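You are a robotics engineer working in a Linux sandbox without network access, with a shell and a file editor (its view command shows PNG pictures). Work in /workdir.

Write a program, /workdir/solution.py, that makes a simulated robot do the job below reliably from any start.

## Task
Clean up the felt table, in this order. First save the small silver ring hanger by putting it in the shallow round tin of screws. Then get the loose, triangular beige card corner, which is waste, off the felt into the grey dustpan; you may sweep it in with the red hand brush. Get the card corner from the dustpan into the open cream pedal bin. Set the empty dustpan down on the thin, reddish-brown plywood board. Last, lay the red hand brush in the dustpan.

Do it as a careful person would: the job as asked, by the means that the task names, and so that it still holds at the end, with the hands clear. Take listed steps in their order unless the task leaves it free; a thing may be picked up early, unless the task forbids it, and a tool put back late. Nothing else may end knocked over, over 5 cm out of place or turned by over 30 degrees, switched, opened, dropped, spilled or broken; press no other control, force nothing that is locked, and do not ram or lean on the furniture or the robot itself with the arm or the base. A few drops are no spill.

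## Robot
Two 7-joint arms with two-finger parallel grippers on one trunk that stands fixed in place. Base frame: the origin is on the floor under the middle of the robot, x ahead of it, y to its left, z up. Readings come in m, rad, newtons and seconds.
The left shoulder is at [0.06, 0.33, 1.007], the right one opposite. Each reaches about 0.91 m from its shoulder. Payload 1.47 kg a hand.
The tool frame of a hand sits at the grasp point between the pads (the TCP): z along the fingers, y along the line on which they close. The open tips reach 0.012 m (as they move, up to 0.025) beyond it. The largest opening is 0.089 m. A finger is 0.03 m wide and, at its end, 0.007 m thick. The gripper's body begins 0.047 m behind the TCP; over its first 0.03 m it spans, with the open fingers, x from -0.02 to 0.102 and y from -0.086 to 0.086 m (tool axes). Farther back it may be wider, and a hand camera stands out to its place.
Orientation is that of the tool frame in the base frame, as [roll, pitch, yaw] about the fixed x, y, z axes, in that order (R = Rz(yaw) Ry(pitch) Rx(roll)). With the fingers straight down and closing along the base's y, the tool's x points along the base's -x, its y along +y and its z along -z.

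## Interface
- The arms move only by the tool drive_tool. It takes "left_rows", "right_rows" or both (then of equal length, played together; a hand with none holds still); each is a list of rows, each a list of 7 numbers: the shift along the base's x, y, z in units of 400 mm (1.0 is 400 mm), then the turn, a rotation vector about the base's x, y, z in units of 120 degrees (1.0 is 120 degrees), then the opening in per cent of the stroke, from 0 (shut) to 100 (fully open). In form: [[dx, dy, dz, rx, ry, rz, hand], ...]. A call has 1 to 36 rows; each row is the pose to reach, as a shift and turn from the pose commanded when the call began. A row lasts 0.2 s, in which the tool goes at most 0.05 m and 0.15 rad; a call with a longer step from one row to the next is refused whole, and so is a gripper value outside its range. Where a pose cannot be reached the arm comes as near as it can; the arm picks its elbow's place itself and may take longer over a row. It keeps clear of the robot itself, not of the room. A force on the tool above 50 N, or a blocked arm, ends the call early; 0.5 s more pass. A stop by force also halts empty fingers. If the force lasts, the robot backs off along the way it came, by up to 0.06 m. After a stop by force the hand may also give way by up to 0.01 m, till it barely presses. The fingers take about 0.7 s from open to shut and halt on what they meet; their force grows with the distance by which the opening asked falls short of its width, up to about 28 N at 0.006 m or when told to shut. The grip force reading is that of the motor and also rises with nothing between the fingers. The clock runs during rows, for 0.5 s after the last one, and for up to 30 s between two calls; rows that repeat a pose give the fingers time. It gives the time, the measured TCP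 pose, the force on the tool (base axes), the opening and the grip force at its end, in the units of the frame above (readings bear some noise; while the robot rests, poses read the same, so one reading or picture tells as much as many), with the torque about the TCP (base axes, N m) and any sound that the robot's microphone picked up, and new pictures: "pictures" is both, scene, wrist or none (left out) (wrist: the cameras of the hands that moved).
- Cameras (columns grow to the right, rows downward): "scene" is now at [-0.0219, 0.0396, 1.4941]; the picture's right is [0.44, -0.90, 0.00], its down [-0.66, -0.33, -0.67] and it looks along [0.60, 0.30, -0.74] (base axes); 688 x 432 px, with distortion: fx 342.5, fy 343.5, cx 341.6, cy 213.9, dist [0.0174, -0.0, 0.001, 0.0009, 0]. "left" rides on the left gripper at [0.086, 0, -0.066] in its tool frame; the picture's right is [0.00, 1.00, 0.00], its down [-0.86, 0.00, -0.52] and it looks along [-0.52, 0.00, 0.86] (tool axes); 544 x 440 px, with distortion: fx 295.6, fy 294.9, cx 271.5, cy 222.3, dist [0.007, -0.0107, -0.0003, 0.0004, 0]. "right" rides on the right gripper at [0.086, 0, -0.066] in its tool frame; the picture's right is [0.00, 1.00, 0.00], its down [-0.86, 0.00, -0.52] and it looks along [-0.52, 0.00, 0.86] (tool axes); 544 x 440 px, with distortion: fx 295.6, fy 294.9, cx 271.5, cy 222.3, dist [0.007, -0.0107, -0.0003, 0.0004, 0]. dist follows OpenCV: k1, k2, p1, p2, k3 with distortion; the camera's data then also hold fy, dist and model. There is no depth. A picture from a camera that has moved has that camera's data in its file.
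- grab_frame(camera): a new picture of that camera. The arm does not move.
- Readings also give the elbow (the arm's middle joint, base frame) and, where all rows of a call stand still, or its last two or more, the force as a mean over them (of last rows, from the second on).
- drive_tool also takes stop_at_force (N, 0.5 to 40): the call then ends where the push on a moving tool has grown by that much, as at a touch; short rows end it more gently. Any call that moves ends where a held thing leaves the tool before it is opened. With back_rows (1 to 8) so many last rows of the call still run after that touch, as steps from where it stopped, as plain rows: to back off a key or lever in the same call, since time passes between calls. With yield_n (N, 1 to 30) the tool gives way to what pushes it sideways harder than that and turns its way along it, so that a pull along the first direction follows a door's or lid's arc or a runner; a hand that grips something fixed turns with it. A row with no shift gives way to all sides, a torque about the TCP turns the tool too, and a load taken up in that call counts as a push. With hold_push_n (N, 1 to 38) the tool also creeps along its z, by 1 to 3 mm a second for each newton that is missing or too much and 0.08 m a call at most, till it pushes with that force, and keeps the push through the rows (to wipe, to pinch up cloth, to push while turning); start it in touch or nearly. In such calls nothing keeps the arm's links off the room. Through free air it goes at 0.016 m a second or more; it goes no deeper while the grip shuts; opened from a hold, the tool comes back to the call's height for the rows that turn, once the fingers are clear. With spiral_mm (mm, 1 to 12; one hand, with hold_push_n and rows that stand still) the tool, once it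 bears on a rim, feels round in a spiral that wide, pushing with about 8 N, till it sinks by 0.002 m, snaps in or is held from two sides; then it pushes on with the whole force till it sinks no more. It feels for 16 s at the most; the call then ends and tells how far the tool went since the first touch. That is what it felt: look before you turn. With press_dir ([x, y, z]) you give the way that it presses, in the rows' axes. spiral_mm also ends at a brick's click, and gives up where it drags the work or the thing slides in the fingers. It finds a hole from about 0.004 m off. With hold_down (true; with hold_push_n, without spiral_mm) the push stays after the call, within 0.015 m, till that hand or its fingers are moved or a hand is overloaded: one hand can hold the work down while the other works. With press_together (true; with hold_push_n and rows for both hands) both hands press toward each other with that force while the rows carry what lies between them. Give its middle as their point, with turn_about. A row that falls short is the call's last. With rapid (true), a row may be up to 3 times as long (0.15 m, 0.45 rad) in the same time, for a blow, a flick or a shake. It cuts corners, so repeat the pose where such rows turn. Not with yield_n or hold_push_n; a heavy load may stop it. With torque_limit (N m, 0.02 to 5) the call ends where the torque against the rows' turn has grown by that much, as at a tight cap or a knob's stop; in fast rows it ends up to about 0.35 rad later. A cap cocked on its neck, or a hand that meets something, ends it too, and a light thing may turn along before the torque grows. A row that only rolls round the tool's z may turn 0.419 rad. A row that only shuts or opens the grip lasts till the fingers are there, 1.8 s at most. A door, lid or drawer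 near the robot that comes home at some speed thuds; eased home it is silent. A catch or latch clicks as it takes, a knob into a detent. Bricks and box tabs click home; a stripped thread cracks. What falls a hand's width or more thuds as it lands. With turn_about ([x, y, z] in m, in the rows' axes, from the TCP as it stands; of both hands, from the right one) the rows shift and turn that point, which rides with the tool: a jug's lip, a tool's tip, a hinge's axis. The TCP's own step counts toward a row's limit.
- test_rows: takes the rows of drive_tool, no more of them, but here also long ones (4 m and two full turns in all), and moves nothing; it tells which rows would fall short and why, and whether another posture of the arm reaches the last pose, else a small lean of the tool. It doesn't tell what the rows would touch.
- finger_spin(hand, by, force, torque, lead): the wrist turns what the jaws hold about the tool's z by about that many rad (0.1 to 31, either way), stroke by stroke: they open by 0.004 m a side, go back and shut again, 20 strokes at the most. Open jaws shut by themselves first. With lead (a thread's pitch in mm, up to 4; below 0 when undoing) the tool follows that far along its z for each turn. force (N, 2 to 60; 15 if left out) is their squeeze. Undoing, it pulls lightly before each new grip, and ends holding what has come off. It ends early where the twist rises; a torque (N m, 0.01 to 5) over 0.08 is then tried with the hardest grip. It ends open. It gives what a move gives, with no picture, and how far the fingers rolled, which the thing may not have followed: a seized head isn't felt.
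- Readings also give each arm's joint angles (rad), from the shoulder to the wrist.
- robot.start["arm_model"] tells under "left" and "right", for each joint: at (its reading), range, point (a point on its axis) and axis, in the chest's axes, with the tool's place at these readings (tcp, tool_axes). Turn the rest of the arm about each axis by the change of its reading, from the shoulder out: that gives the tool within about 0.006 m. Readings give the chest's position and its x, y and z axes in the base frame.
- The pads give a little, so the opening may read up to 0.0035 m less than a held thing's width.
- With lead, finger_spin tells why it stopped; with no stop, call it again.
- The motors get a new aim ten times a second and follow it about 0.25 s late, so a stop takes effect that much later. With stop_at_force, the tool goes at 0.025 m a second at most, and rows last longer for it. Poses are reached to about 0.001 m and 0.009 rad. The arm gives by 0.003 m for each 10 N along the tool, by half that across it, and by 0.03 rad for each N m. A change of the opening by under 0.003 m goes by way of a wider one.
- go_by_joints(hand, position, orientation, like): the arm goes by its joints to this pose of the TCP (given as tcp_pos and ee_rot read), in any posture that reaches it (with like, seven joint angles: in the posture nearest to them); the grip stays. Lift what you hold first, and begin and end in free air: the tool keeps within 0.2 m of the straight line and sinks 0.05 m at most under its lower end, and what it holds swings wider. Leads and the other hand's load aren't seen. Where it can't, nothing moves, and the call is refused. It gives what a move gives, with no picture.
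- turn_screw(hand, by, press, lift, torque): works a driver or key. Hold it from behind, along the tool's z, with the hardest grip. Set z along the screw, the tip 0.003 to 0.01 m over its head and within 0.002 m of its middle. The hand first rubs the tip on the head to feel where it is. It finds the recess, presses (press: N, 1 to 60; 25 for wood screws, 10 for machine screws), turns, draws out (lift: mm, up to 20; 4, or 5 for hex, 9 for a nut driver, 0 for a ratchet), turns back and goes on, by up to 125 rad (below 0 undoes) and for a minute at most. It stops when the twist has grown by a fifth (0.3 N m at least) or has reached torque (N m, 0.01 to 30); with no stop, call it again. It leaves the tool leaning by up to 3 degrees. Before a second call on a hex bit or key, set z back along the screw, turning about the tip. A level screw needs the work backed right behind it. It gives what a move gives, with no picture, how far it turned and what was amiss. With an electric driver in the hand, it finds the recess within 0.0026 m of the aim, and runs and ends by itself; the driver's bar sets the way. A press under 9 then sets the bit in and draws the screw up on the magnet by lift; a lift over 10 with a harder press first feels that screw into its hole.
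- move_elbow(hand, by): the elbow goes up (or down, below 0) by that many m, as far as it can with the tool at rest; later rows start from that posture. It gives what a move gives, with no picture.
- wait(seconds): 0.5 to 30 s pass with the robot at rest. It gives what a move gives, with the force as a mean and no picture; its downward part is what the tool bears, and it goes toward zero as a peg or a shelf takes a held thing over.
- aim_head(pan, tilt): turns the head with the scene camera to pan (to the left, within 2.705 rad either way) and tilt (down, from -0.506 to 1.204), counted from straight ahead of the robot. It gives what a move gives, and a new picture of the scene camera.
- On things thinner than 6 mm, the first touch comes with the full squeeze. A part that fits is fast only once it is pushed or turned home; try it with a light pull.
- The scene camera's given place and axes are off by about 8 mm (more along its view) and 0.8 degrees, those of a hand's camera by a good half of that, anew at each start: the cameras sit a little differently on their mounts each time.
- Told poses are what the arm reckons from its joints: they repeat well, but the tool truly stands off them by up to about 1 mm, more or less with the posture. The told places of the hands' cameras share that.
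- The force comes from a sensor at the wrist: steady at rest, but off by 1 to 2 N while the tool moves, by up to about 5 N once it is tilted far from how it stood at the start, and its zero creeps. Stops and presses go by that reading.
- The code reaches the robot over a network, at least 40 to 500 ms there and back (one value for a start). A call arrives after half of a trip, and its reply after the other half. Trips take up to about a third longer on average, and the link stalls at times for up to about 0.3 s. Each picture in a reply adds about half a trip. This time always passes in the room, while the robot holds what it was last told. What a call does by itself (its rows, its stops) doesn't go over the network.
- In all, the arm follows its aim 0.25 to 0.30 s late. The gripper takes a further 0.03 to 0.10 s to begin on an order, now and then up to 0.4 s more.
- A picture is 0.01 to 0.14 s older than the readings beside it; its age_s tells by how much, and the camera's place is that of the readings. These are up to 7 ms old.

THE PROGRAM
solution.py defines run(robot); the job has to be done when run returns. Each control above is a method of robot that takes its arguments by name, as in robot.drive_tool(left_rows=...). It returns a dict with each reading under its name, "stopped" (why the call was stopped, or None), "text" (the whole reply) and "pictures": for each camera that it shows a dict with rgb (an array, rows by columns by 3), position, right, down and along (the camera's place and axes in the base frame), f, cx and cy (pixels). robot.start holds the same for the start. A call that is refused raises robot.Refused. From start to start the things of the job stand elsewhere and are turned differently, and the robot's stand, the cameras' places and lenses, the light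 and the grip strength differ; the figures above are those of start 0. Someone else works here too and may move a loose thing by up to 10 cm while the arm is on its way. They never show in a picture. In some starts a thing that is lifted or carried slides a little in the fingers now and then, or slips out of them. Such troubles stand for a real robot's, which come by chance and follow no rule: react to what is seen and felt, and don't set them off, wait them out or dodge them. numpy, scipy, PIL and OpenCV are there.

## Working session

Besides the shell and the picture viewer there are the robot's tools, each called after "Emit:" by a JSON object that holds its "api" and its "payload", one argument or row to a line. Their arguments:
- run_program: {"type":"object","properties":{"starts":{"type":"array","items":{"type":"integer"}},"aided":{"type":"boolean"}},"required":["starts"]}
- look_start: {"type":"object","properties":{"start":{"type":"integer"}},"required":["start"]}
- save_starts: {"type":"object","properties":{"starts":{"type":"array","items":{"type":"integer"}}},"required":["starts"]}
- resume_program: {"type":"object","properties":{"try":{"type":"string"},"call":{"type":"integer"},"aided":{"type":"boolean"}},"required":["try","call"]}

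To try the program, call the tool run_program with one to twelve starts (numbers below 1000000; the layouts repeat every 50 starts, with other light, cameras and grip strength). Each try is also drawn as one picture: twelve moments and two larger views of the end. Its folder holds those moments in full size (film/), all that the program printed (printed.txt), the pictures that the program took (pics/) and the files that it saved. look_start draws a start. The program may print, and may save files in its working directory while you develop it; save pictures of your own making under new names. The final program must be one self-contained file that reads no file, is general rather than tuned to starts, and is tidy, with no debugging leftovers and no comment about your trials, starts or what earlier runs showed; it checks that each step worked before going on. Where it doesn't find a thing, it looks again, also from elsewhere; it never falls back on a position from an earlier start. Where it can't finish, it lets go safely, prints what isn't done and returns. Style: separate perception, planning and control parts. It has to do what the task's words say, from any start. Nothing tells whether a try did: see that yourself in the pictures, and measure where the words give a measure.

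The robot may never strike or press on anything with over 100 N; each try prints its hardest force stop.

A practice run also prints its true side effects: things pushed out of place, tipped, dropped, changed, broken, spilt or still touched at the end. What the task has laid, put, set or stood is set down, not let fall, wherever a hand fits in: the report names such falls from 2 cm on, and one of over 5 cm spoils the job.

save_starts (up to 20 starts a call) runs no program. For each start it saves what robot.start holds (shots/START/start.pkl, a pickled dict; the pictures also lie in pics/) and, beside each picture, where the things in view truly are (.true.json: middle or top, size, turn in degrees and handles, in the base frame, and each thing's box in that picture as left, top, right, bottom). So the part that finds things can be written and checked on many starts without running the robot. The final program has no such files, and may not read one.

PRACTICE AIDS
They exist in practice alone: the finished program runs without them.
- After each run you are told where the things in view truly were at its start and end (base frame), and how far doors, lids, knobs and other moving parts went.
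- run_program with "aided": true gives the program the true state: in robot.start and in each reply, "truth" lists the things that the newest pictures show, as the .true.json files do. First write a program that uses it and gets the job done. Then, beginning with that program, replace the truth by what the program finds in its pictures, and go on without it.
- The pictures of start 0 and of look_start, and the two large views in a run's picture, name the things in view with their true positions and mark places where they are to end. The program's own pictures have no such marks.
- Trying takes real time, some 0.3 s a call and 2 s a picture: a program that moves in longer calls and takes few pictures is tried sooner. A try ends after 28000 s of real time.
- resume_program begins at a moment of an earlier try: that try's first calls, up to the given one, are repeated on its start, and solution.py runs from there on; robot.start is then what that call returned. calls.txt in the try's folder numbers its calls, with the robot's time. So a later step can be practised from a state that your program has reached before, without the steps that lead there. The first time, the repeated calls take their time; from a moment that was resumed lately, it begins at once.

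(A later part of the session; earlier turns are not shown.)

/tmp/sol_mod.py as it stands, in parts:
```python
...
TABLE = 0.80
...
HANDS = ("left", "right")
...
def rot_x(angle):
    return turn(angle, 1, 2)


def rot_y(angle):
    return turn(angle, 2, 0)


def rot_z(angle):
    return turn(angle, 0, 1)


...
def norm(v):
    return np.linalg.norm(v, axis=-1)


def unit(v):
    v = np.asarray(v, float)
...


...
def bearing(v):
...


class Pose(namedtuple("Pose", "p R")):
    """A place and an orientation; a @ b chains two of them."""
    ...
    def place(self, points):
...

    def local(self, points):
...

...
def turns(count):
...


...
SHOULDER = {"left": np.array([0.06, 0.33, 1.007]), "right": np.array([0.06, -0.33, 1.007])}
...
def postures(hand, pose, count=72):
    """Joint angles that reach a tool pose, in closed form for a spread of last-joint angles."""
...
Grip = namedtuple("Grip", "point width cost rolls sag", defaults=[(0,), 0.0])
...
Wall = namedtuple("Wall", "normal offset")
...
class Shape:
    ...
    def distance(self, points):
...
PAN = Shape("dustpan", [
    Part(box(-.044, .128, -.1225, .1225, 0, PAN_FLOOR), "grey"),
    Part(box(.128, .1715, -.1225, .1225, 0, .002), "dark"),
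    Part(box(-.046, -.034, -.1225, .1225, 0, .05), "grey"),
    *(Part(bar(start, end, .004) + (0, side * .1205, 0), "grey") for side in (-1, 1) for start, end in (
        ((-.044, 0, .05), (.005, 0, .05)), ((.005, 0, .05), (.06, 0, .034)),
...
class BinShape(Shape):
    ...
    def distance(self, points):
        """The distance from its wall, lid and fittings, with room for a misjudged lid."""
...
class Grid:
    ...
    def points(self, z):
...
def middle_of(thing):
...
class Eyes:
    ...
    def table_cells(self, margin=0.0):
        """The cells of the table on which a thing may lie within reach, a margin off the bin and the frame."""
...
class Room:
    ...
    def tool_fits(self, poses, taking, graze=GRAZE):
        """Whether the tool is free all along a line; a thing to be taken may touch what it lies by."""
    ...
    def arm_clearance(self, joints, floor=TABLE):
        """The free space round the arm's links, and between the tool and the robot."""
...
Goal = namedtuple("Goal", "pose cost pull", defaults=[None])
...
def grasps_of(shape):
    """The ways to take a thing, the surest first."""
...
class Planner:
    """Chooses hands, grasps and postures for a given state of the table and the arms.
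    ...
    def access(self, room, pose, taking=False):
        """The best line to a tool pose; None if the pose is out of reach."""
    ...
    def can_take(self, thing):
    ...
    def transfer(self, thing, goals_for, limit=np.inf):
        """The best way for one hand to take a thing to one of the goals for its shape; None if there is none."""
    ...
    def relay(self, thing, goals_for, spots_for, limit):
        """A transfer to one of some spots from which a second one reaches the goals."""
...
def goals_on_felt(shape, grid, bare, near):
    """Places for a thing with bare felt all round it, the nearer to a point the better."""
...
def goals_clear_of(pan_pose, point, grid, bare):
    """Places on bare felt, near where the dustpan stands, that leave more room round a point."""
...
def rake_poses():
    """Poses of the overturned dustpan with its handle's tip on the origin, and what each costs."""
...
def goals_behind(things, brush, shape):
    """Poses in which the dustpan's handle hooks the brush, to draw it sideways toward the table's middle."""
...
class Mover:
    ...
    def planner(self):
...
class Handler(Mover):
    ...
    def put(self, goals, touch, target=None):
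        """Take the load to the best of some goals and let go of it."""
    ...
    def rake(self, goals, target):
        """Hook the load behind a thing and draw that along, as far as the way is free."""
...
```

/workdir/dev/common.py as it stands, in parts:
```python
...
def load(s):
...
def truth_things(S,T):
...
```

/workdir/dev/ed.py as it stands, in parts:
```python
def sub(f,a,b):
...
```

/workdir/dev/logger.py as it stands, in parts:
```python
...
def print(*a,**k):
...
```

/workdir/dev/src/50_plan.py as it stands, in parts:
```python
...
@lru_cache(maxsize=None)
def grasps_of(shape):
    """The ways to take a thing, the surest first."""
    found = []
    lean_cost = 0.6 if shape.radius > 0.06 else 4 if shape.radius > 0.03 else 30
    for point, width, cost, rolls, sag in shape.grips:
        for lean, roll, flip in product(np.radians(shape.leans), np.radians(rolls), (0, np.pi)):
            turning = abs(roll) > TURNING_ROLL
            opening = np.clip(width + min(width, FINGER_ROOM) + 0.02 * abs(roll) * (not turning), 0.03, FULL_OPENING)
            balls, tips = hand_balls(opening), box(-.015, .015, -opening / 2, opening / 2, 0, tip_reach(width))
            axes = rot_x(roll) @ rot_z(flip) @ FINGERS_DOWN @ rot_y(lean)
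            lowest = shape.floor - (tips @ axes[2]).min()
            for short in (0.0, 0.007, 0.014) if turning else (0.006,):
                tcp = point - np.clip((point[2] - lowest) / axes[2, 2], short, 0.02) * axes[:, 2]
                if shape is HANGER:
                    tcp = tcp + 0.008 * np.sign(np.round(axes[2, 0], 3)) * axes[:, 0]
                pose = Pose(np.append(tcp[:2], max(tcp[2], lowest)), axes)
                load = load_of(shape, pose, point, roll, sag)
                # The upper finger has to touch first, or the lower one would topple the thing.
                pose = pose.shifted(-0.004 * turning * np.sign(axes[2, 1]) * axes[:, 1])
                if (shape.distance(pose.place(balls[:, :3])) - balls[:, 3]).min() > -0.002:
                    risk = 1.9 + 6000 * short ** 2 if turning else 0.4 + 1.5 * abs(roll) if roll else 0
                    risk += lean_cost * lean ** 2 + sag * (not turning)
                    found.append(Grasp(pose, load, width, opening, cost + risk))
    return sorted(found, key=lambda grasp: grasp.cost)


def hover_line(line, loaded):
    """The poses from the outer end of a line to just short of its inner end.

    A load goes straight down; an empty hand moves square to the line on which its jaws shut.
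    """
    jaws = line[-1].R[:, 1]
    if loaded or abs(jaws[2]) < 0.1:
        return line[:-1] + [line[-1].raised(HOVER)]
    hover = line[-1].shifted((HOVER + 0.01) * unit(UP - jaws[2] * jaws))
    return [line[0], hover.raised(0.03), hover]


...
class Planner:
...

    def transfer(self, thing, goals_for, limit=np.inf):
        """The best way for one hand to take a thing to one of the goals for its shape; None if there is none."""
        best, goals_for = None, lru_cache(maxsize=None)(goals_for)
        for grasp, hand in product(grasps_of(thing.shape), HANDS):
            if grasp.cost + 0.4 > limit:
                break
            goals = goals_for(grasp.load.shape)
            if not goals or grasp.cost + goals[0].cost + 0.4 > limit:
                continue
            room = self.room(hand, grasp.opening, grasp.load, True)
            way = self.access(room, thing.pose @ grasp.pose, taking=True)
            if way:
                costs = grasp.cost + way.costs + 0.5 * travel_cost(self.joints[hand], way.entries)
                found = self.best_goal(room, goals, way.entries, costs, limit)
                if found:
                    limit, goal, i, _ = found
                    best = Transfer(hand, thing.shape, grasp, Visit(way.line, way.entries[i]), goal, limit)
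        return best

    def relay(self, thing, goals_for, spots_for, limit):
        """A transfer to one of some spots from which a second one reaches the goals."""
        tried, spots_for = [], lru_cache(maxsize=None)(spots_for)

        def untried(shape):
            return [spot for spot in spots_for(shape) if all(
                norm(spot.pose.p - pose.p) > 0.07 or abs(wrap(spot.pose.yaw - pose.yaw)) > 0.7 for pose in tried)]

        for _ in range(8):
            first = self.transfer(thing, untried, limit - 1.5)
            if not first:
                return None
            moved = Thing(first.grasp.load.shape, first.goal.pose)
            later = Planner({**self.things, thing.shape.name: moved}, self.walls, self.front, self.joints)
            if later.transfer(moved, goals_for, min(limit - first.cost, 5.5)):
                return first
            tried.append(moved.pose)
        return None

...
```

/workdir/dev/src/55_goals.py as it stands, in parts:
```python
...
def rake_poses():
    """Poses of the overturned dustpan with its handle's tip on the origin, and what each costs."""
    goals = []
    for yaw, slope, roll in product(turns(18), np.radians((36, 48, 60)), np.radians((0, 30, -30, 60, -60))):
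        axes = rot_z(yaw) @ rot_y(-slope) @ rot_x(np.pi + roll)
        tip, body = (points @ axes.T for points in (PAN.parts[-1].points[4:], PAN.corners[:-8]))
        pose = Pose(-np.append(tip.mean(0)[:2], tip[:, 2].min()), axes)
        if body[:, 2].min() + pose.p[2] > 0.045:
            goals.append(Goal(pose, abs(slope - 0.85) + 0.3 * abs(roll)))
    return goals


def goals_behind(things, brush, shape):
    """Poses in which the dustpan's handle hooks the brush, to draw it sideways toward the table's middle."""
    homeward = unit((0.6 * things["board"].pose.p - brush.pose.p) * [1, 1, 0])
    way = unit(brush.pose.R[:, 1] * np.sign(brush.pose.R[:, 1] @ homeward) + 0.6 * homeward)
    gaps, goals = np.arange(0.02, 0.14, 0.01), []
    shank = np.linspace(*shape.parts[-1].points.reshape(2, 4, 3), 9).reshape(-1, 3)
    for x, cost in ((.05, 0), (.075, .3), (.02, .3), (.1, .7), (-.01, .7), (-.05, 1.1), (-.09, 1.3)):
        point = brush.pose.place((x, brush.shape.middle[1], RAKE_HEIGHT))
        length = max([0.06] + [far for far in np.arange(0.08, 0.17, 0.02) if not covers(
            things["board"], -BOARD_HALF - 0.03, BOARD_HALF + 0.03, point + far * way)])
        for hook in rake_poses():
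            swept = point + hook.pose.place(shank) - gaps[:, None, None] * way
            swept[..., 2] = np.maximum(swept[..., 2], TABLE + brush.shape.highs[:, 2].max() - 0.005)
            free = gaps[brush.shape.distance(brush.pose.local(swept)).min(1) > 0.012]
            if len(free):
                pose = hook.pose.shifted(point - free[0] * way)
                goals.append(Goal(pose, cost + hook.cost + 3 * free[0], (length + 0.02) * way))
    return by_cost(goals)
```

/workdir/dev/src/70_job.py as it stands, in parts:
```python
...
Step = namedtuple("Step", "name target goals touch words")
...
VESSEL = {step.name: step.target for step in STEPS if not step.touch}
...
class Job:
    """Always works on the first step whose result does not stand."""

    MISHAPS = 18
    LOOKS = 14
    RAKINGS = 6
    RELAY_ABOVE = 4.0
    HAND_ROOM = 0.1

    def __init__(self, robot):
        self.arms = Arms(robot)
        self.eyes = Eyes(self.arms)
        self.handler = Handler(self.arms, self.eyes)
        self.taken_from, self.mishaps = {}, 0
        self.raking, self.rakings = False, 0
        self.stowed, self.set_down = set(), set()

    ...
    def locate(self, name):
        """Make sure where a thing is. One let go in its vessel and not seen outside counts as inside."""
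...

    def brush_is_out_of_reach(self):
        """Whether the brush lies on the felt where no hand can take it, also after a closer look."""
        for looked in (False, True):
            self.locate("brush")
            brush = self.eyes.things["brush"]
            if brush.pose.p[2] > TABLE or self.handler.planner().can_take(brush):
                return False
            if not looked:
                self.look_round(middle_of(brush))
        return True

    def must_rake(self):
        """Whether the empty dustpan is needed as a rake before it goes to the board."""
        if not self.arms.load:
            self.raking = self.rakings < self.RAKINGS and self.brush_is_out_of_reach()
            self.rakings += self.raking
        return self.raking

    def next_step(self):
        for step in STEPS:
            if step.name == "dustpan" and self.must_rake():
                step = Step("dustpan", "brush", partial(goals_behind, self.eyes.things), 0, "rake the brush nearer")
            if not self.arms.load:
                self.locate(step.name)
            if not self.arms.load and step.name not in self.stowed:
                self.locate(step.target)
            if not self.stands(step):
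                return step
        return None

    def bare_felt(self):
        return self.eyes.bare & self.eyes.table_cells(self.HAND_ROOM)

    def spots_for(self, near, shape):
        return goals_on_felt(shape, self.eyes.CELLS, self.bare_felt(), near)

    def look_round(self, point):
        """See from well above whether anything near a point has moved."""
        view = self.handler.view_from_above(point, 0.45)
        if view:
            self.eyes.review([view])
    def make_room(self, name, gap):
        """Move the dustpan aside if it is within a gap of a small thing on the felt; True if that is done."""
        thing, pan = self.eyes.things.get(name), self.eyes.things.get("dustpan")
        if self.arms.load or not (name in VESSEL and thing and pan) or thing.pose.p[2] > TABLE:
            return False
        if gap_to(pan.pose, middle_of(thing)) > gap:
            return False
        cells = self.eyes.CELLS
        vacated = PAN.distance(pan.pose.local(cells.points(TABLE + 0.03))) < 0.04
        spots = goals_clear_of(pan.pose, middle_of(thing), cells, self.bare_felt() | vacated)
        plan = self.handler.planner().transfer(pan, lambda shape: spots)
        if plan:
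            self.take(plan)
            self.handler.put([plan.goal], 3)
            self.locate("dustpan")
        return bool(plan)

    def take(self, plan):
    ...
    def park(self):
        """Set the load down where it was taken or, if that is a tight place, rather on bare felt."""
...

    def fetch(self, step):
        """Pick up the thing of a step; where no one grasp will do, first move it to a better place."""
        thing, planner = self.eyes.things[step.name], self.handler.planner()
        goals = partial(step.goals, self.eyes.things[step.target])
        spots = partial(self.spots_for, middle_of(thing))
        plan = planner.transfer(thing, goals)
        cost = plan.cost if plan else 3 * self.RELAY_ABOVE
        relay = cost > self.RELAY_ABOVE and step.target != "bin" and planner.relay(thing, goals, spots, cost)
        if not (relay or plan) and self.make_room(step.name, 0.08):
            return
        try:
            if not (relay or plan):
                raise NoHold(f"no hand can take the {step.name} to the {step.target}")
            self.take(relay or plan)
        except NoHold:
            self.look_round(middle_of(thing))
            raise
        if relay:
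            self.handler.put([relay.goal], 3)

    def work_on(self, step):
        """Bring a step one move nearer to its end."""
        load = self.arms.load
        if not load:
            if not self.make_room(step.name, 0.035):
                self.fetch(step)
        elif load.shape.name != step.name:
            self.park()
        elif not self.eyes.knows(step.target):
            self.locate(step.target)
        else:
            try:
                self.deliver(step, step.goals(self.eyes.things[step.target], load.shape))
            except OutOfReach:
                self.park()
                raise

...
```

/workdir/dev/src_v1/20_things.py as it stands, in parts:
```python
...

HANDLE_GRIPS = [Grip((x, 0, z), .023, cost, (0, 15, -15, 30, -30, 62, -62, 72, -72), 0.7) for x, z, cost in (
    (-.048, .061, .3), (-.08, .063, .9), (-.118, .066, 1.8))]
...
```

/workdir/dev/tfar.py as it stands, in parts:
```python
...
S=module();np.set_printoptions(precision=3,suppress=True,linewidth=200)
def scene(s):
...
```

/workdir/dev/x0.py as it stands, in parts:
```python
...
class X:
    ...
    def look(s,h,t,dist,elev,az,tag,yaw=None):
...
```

```bash
cd /workdir/dev; cat > trake4.py <<'E'
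from tfar import *
from itertools import product
s=int(sys.argv[1]);th,W,front,J=scene(s);br=th['brush'];th['dustpan']=truth_things(S,load(s)[1])['dustpan']
W=[S.Wall(W[0].normal,W[0].offset-.012)]
def poses():
    goals=[]
    for yaw,slope,roll in product(np.radians(np.arange(160,320,10)),np.radians((28,36,44,52,60)),np.radians((0,15,-15,30,-30,45,-45,60,-60,75,-75))):
        axes=S.rot_z(yaw)@S.rot_y(-slope)@S.rot_x(np.pi+roll)
        tip,body=(p@axes.T for p in (S.PAN.parts[-1].points[4:],S.PAN.corners[:-8]))
        pose=S.Pose(-np.append(tip.mean(0)[:2],tip[:,2].min()),axes)
        if body[:,2].min()+pose.p[2]>.045: goals.append(S.Goal(pose,0));goals[-1].pose.__dict__
    return goals
PP=[];
for yaw,slope,roll in product(np.arange(160,320,10),(28,36,44,52,60),(0,15,-15,30,-30,45,-45,60,-60,75,-75)):
    axes=S.rot_z(np.radians(yaw))@S.rot_y(-np.radians(slope))@S.rot_x(np.pi+np.radians(roll))
    tip,body=(p@axes.T for p in (S.PAN.parts[-1].points[4:],S.PAN.corners[:-8]))
    pose=S.Pose(-np.append(tip.mean(0)[:2],tip[:,2].min()),axes)
    if body[:,2].min()+pose.p[2]>.045: PP.append(S.Goal(pose,0))
S.rake_poses=lambda:PP
S.PAN.grips=[S.Grip((x,side*.1205,z),.004,0) for side in(-1,1) for x,z in((.03,.026),(.06,.02))];S.PAN.leans=(30,-30,45,-45,52,-52)
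P=S.Planner(th,W,front,J);G=S.goals_behind(th,br,S.PAN);print(len(G))
for g in S.grasps_of(S.PAN):
    if g.pose.R[0,2]>0: continue
    room=P.room('left',g.opening,g.load,True);ex=[]
    for goal in G:
        tool=goal.pose@g.pose
        if S.norm(tool.p-S.SHOULDER['left'])>.906: continue
        q=S.postures('left',tool)
        if not len(q) or not room.tool_fits([tool],False): continue
        c=room.arm_clearance(q).max()
        if c>0:
            w=P.access(room,tool);R=goal.pose.R
            ex.append((round(float(c),3),w and round(float(w.costs.min()),1),round(float(br.pose.local(goal.pose.place((-.17,0,.055)))[0]),2),int(np.degrees(S.bearing(-R[:,0]))),int(np.degrees(np.arcsin(R[2,0]))),int(np.degrees(np.arctan2(-R[2,1],-R[2,2])))))
    print(g.pose.p.round(3),g.pose.R[:,2].round(2),len(ex),sum(bool(e[1]) for e in ex),sorted([e for e in ex if e[1]],key=lambda e:e[1])[:4],flush=True)
E
OMP_NUM_THREADS=1 timeout 500 python3 trake4.py 0 | cut -c1-260
```

```text
3211
[ 0.035 -0.12   0.035] [-0.5   0.   -0.87] 0 0 []
[ 0.069 -0.12   0.035] [-0.5   0.   -0.87] 0 0 []
[ 0.069 -0.12   0.035] [-0.5   0.   -0.87] 0 0 []
[0.035 0.12  0.035] [-0.5   0.   -0.87] 8 3 [(0.011, 2.4, 0.04, 49, 52, 44), (0.001, 2.6, 0.01, 49, 52, 44), (0.01, 2.7, 0.07, 80, 52, 0)]
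[0.069 0.12  0.035] [-0.5   0.   -0.87] 30 4 [(0.028, 2.2, 0.01, 59, 44, 29), (0.027, 2.4, 0.04, 59, 52, 29), (0.009, 2.5, -0.02, 49, 44, 29), (0.02, 2.6, -0.02, 59, 44, 15)]
[0.069 0.12  0.035] [-0.5   0.   -0.87] 30 2 [(0.028, 1.9, 0.01, 59, 44, 29), (0.02, 2.3, -0.02, 59, 44, 15)]
[ 0.038 -0.12   0.034] [-0.71  0.   -0.71] 0 0 []
[ 0.074 -0.12   0.034] [-0.71  0.   -0.71] 0 0 []
[ 0.074 -0.12   0.034] [-0.71  0.   -0.71] 0 0 []
[0.038 0.12  0.034] [-0.71  0.   -0.71] 7 0 []
[0.074 0.12  0.034] [-0.71  0.   -0.71] 27 6 [(0.043, 1.3, 0.01, 70, 36, 15), (0.012, 2.0, -0.02, 59, 36, 15), (0.015, 2.1, -0.06, 49, 44, 29), (0.01, 2.3, -0.06, 59, 36, 15)]
[0.074 0.12  0.034] [-0.71  0.   -0.71] 27 6 [(0.043, 1.1, 0.01, 70, 36, 15), (0.009, 2.0, -0.06, 59, 36, 15), (0.012, 2.1, -0.02, 59, 36, 15), (0.015, 2.3, -0.06, 49, 44, 29)]
[ 0.039 -0.12   0.033] [-0.79  0.   -0.62] 0 0 []
[ 0.076 -0.12   0.033] [-0.79  0.   -0.62] 0 0 []
[0.039 0.12  0.033] [-0.79  0.   -0.62] 4 1 [(0.021, 1.7, 0.01, 70, 36, 15)]
[0.076 0.12  0.033] [-0.79  0.   -0.62] 21 3 [(0.049, 1.5, 0.01, 70, 36, 15), (0.006, 2.6, -0.02, 59, 36, 15), (0.019, 2.7, -0.06, 59, 36, 15)]
```

```bash
cd /workdir/dev; cp src_v1/70_job.py src/70_job.py; python3 - <<'E'
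from ed import *
sub('20','''HANDLE_GRIPS = [''','''RAKE_GRIPS = tuple(Grip((x, side * .1205, z), .004, cost)
                   for side in (-1, 1) for x, z, cost in ((.03, .026, 0), (.06, .02, .5)))

HANDLE_GRIPS = [''')
sub('50','''def grasps_of(shape):
    """The ways to take a thing, the surest first."""''','''def grasps_of(shape, grips=()):
    """The ways to take a thing, by its usual grips or by others; the surest come first."""''')
sub('50','in shape.grips:','in grips or shape.grips:')
sub('50','''def hover_line(''','''def rake_grasps():
    """The grasps in which the dustpan's handle points on from the fingers."""
    return [grasp for grasp in grasps_of(PAN, RAKE_GRIPS) if grasp.pose.R[0, 2] < -0.4]


def hover_line(''')
sub('50','def transfer(self, thing, goals_for, limit=np.inf):','def transfer(self, thing, goals_for, limit=np.inf, grasps=()):')
sub('50','''        for grasp, hand in product(grasps_of(thing.shape), HANDS):
            if grasp.cost + 0.4''','''        for grasp, hand in product(grasps or grasps_of(thing.shape), HANDS):
            if grasp.cost + 0.4''')
sub('50','def relay(self, thing, goals_for, spots_for, limit):','def relay(self, thing, goals_for, spots_for, limit, grasps=()):')
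sub('50','min(limit - first.cost, 5.5)):','min(limit - first.cost, 5.5), grasps):')
sub('55','''product(turns(18), np.radians((36, 48, 60)), np.radians((0, 30, -30, 60, -60))):''','''product(turns(36), np.radians((36, 44, 52)), np.radians((0, 15, -15, 30, -30, 45, -45))):''')
sub('55','''        for hook in rake_poses():
''','''        for hook in (hook for hook in rake_poses() if hook.pose.R[:, 0] @ homeward > 0):
''')
sub('70','''    LOOKS = 14
''','''    LOOKS = 14
    RAKINGS = 6
''')
sub('70','''        self.taken_from, self.mishaps = {}, 0
''','''        self.taken_from, self.mishaps, self.rakings = {}, 0, 0
''')
sub('70','''    def bare_felt(self):
        return self.eyes.bare & self.eyes.table_cells(self.HAND_ROOM)

    def spots_for(self, near, shape):
        return goals_on_felt(shape, self.eyes.CELLS, self.bare_felt(), near)
''','''    def bare_felt(self, name):
        """The cells on which a thing may be set down; the dustpan frees those round its own place."""
        bare, thing = self.eyes.bare & self.eyes.table_cells(self.HAND_ROOM), self.eyes.things[name]
        if thing.shape is PAN and thing.pose.p[2] == TABLE:
            bare |= PAN.distance(thing.pose.local(self.eyes.CELLS.points(TABLE + 0.03))) < 0.04
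        return bare

    def spots_for(self, near, shape):
        return goals_on_felt(shape, self.eyes.CELLS, self.bare_felt(shape.name), near)
''')
sub('70','''        cells = self.eyes.CELLS
        vacated = PAN.distance(pan.pose.local(cells.points(TABLE + 0.03))) < 0.04
        spots = goals_clear_of(pan.pose, middle_of(thing), cells, self.bare_felt() | vacated)
''','''        spots = goals_clear_of(pan.pose, middle_of(thing), self.eyes.CELLS, self.bare_felt("dustpan"))
''')
sub('70','def fetch(self, step):','def fetch(self, step, grasps=()):')
sub('70','plan = planner.transfer(thing, goals)\n','plan = planner.transfer(thing, goals, grasps=grasps)\n')
sub('70','''        relay = cost > self.RELAY_ABOVE and step.target != "bin" and planner.relay(thing, goals, spots, cost)
''','''        relay = cost > self.RELAY_ABOVE and step.target != "bin" and planner.relay(thing, goals, spots, cost, grasps)
''')
sub('70','''    def work_on(self, step):
        """Bring a step one move nearer to its end."""
        load = self.arms.load
        if not load:
            if not self.make_room(step.name, 0.035):
                self.fetch(step)
''','''    def brush_is_out_of_reach(self):
        """Whether the brush lies on the felt where no hand can take it, also after a closer look."""
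        for looked in (False, True):
            self.locate("brush")
            brush = self.eyes.things["brush"]
            if brush.pose.p[2] > TABLE or self.handler.planner().can_take(brush):
                return False
            if not looked:
                self.look_round(middle_of(brush))
        return True

    def rake_brush(self):
        """Draw the brush nearer with the empty dustpan; once a hand can take it, set it in easy reach."""
        self.rakings += 1
        self.locate("dustpan")
        things = self.eyes.things
        step = Step("dustpan", "brush", partial(goals_behind, things), 0, "rake the brush nearer")
        self.fetch(step, rake_grasps())
        if not self.arms.load:
            return
        try:
            self.handler.rake(step.goals(things["brush"], PAN), "brush")
        finally:
            if self.arms.load:
                self.park()
        self.locate("dustpan")
        self.locate("brush")
        plan = self.handler.planner().transfer(things["brush"], partial(self.spots_for, home_of(things)))
        if plan:
            self.take(plan)
            self.handler.put([plan.goal], 3)

    def work_on(self, step):
        """Bring a step one move nearer to its end."""
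        load = self.arms.load
        if not load:
            if step.name not in VESSEL and self.rakings < self.RAKINGS and self.brush_is_out_of_reach():
                self.rake_brush()
            elif not self.make_room(step.name, 0.035):
                self.fetch(step)
''')
sub('55','''def goals_behind(things, brush, shape):
    """Poses in which the dustpan's handle hooks the brush, to draw it sideways toward the table's middle."""
    homeward = unit((0.6 * things["board"].pose.p - brush.pose.p) * [1, 1, 0])
''','''def home_of(things):
    """A point on the table in easy reach, between the robot and the board."""
    return things["board"].pose.p * [0.6, 0.6, 1]


def goals_behind(things, brush, shape):
    """Poses in which the dustpan's handle hooks the brush, to draw it sideways and homeward."""
    homeward = unit((home_of(things) - brush.pose.p) * [1, 1, 0])
''')
E
tail -22 logger.py | cut -c1-200; cat mk.sh
```

```text
def _err(th):
    n=th.shape.name
    if n not in LAST: return '%s(%.3f %.3f %.0f)'%(n,*th.pose.p[:2],np.degrees(th.pose.yaw))
    v=LAST[n];sym={'board':180,'tin':1e-6}.get(n,360);k=STANCES[n].index(th.shape)
    return '%s%s %.0f/%.0f'%(n,'*'*k,1000*norm(th.pose.p[:2]-v[:2]),(np.degrees(th.pose.yaw)-v[3]-(135 if n=='card' else 0)+sym/2)%sym-sym/2)
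def _plan(p): return p and '%s c%.1f g%.1f x%.2f lean %.0f roll %.0f'%(p.hand,p.cost,p.goal.cost,p.grasp.pose.p[0],np.degrees(np.arccos(-p.grasp.pose.R[2,2])),np.degrees(np.arcsin(p.grasp.pose.R[2,1])
CTX['stage']='survey'
_wrap(Job,'survey',None,lambda s,r,t:note('survey',[_err(x) for x in s.eyes.things.values()],s.eyes.walls,s.eyes.front))
_wrap(Job,'search',lambda s,n:_stage('look',n,None))
_wrap(Job,'stand_back',lambda s:_stage('end',None,None))
_wrap(Job,'stow',lambda s,n:note('stowed',n))
_wrap(Handler,'take',lambda s,p:_stage('take',p.shape.name,None))
_wrap(Handler,'put',lambda s,g,t,target=None:_stage('put',s.arms.load.shape.name,target))
_wrap(Planner,'transfer',None,lambda s,r,t,*a:note('  transfer',_plan(r),'%.1fs'%t))
_wrap(Planner,'relay',None,lambda s,r,t,*a:print('relay',a[0].shape.name,'direct %.1f'%a[3],_plan(r),'%.0fs'%t))
_wrap(Planner,'vantage',None,lambda s,r,t,*a:note('  vantage',a[0],a[1],r and r[0],'%.1fs'%t))
_wrap(Router,'path',None,lambda s,r,t:(r is None or len(r)>1) and note('  route',r and len(r),s.margin,s.end_clearance,'%.1fs'%t))
_wrap(Eyes,'find',None,lambda s,r,t,n,v:note('  find',_err(s.things[n]) if r else n+' NO'))
_wrap(Eyes,'review',lambda s,*a,**k:CTX.update(d=set(s.doubted)),lambda s,r,t,*a,**k:set(s.doubted)-CTX['d'] and note('  DOUBT',set(s.doubted)-CTX['d']))
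_hit=hanger_in_tin;_cib=card_in_bin
def hanger_in_tin(v,t): r=_hit(v,t);note('  in tin %.2f'%r);return r
def card_in_bin(v,t): r=_cib(v,t);note('  in bin %.0f'%(r*1e6));return r
#!/bin/bash
# usage: mk.sh seconds file...
s=$1; shift
( cat "$@"; echo; echo "WATCHDOG_S = $s"; cat /workdir/dev/watchdog.py ) > /workdir/solution.py
python3 -m py_compile /workdir/solution.py
```

```bash
cd /workdir; ls dev dev/src; wc -l dev/src/*; cat dev/build.sh; md5sum solution.py dev/final_v1.py
```

```text
dev:
aided_lib.py
aided_run.py
brief.py
build.sh
cal
carve.py
col0.py
colors.py
common.py
crops.py
cstat.py
data.py
dbg.py
ed.py
err1.pkl
exp10.py
exp11.py
exp2.py
exp3.py
exp4.py
exp5.py
exp6.py
exp7.py
exp8.py
exp9.py
final_v1.py
gbin.py
gen3.py
godev.py
grab_routes.py
kin0.py
logger.py
logs.py
mk.sh
mont.py
moves.py
ovl.py
ovl2.py
poses3.py
pv.py
replay.py
routes
sh2.py
show.py
src
src_v1
summ.py
summ2.py
t159.py
t159b.py
t75.py
t75b.py
t75c.py
tanom.py
tanom2.py
tbin.py
tbin2.py
tbin3.py
tbin4.py
tcal.py
tcard.py
tcard2.py
tcard3.py
tcard4.py
tcard5.py
tcnt.py
tconf.py
tdrift.py
tedge.py
tedge2.py
tfar.py
tfind.py
tfing.py
tgeo.py
tgeo2.py
tgrasp.py
topview.py
tplan.py
trake.py
trake2.py
trake3.py
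trake4.py
trank.py
tref.py
trest.py
troom.py
troute.py
troute2.py
tscale.py
tshow.py
tsurv.py
ttrack.py
tver.py
tview.py
tw3.py
twall.py
twall2.py
verdict.py
vox.pkl
watchdog.py
x0.py
x11.sh
zero.py

dev/src:
00_head.py
10_arm.py
20_things.py
30_view.py
35_fit.py
40_eyes.py
50_plan.py
55_goals.py
60_control.py
70_job.py
   135 dev/src/00_head.py
   150 dev/src/10_arm.py
   164 dev/src/20_things.py
   278 dev/src/30_view.py
   360 dev/src/35_fit.py
   209 dev/src/40_eyes.py
   471 dev/src/50_plan.py
   155 dev/src/55_goals.py
   337 dev/src/60_control.py
   316 dev/src/70_job.py
  2575 total
#!/bin/bash
cd /workdir/dev; ./mk.sh ${1:-900} src/*.py logger.py
1d2aee268ee4557fcf991ce8270ea567  solution.py
1d2aee268ee4557fcf991ce8270ea567  dev/final_v1.py
```

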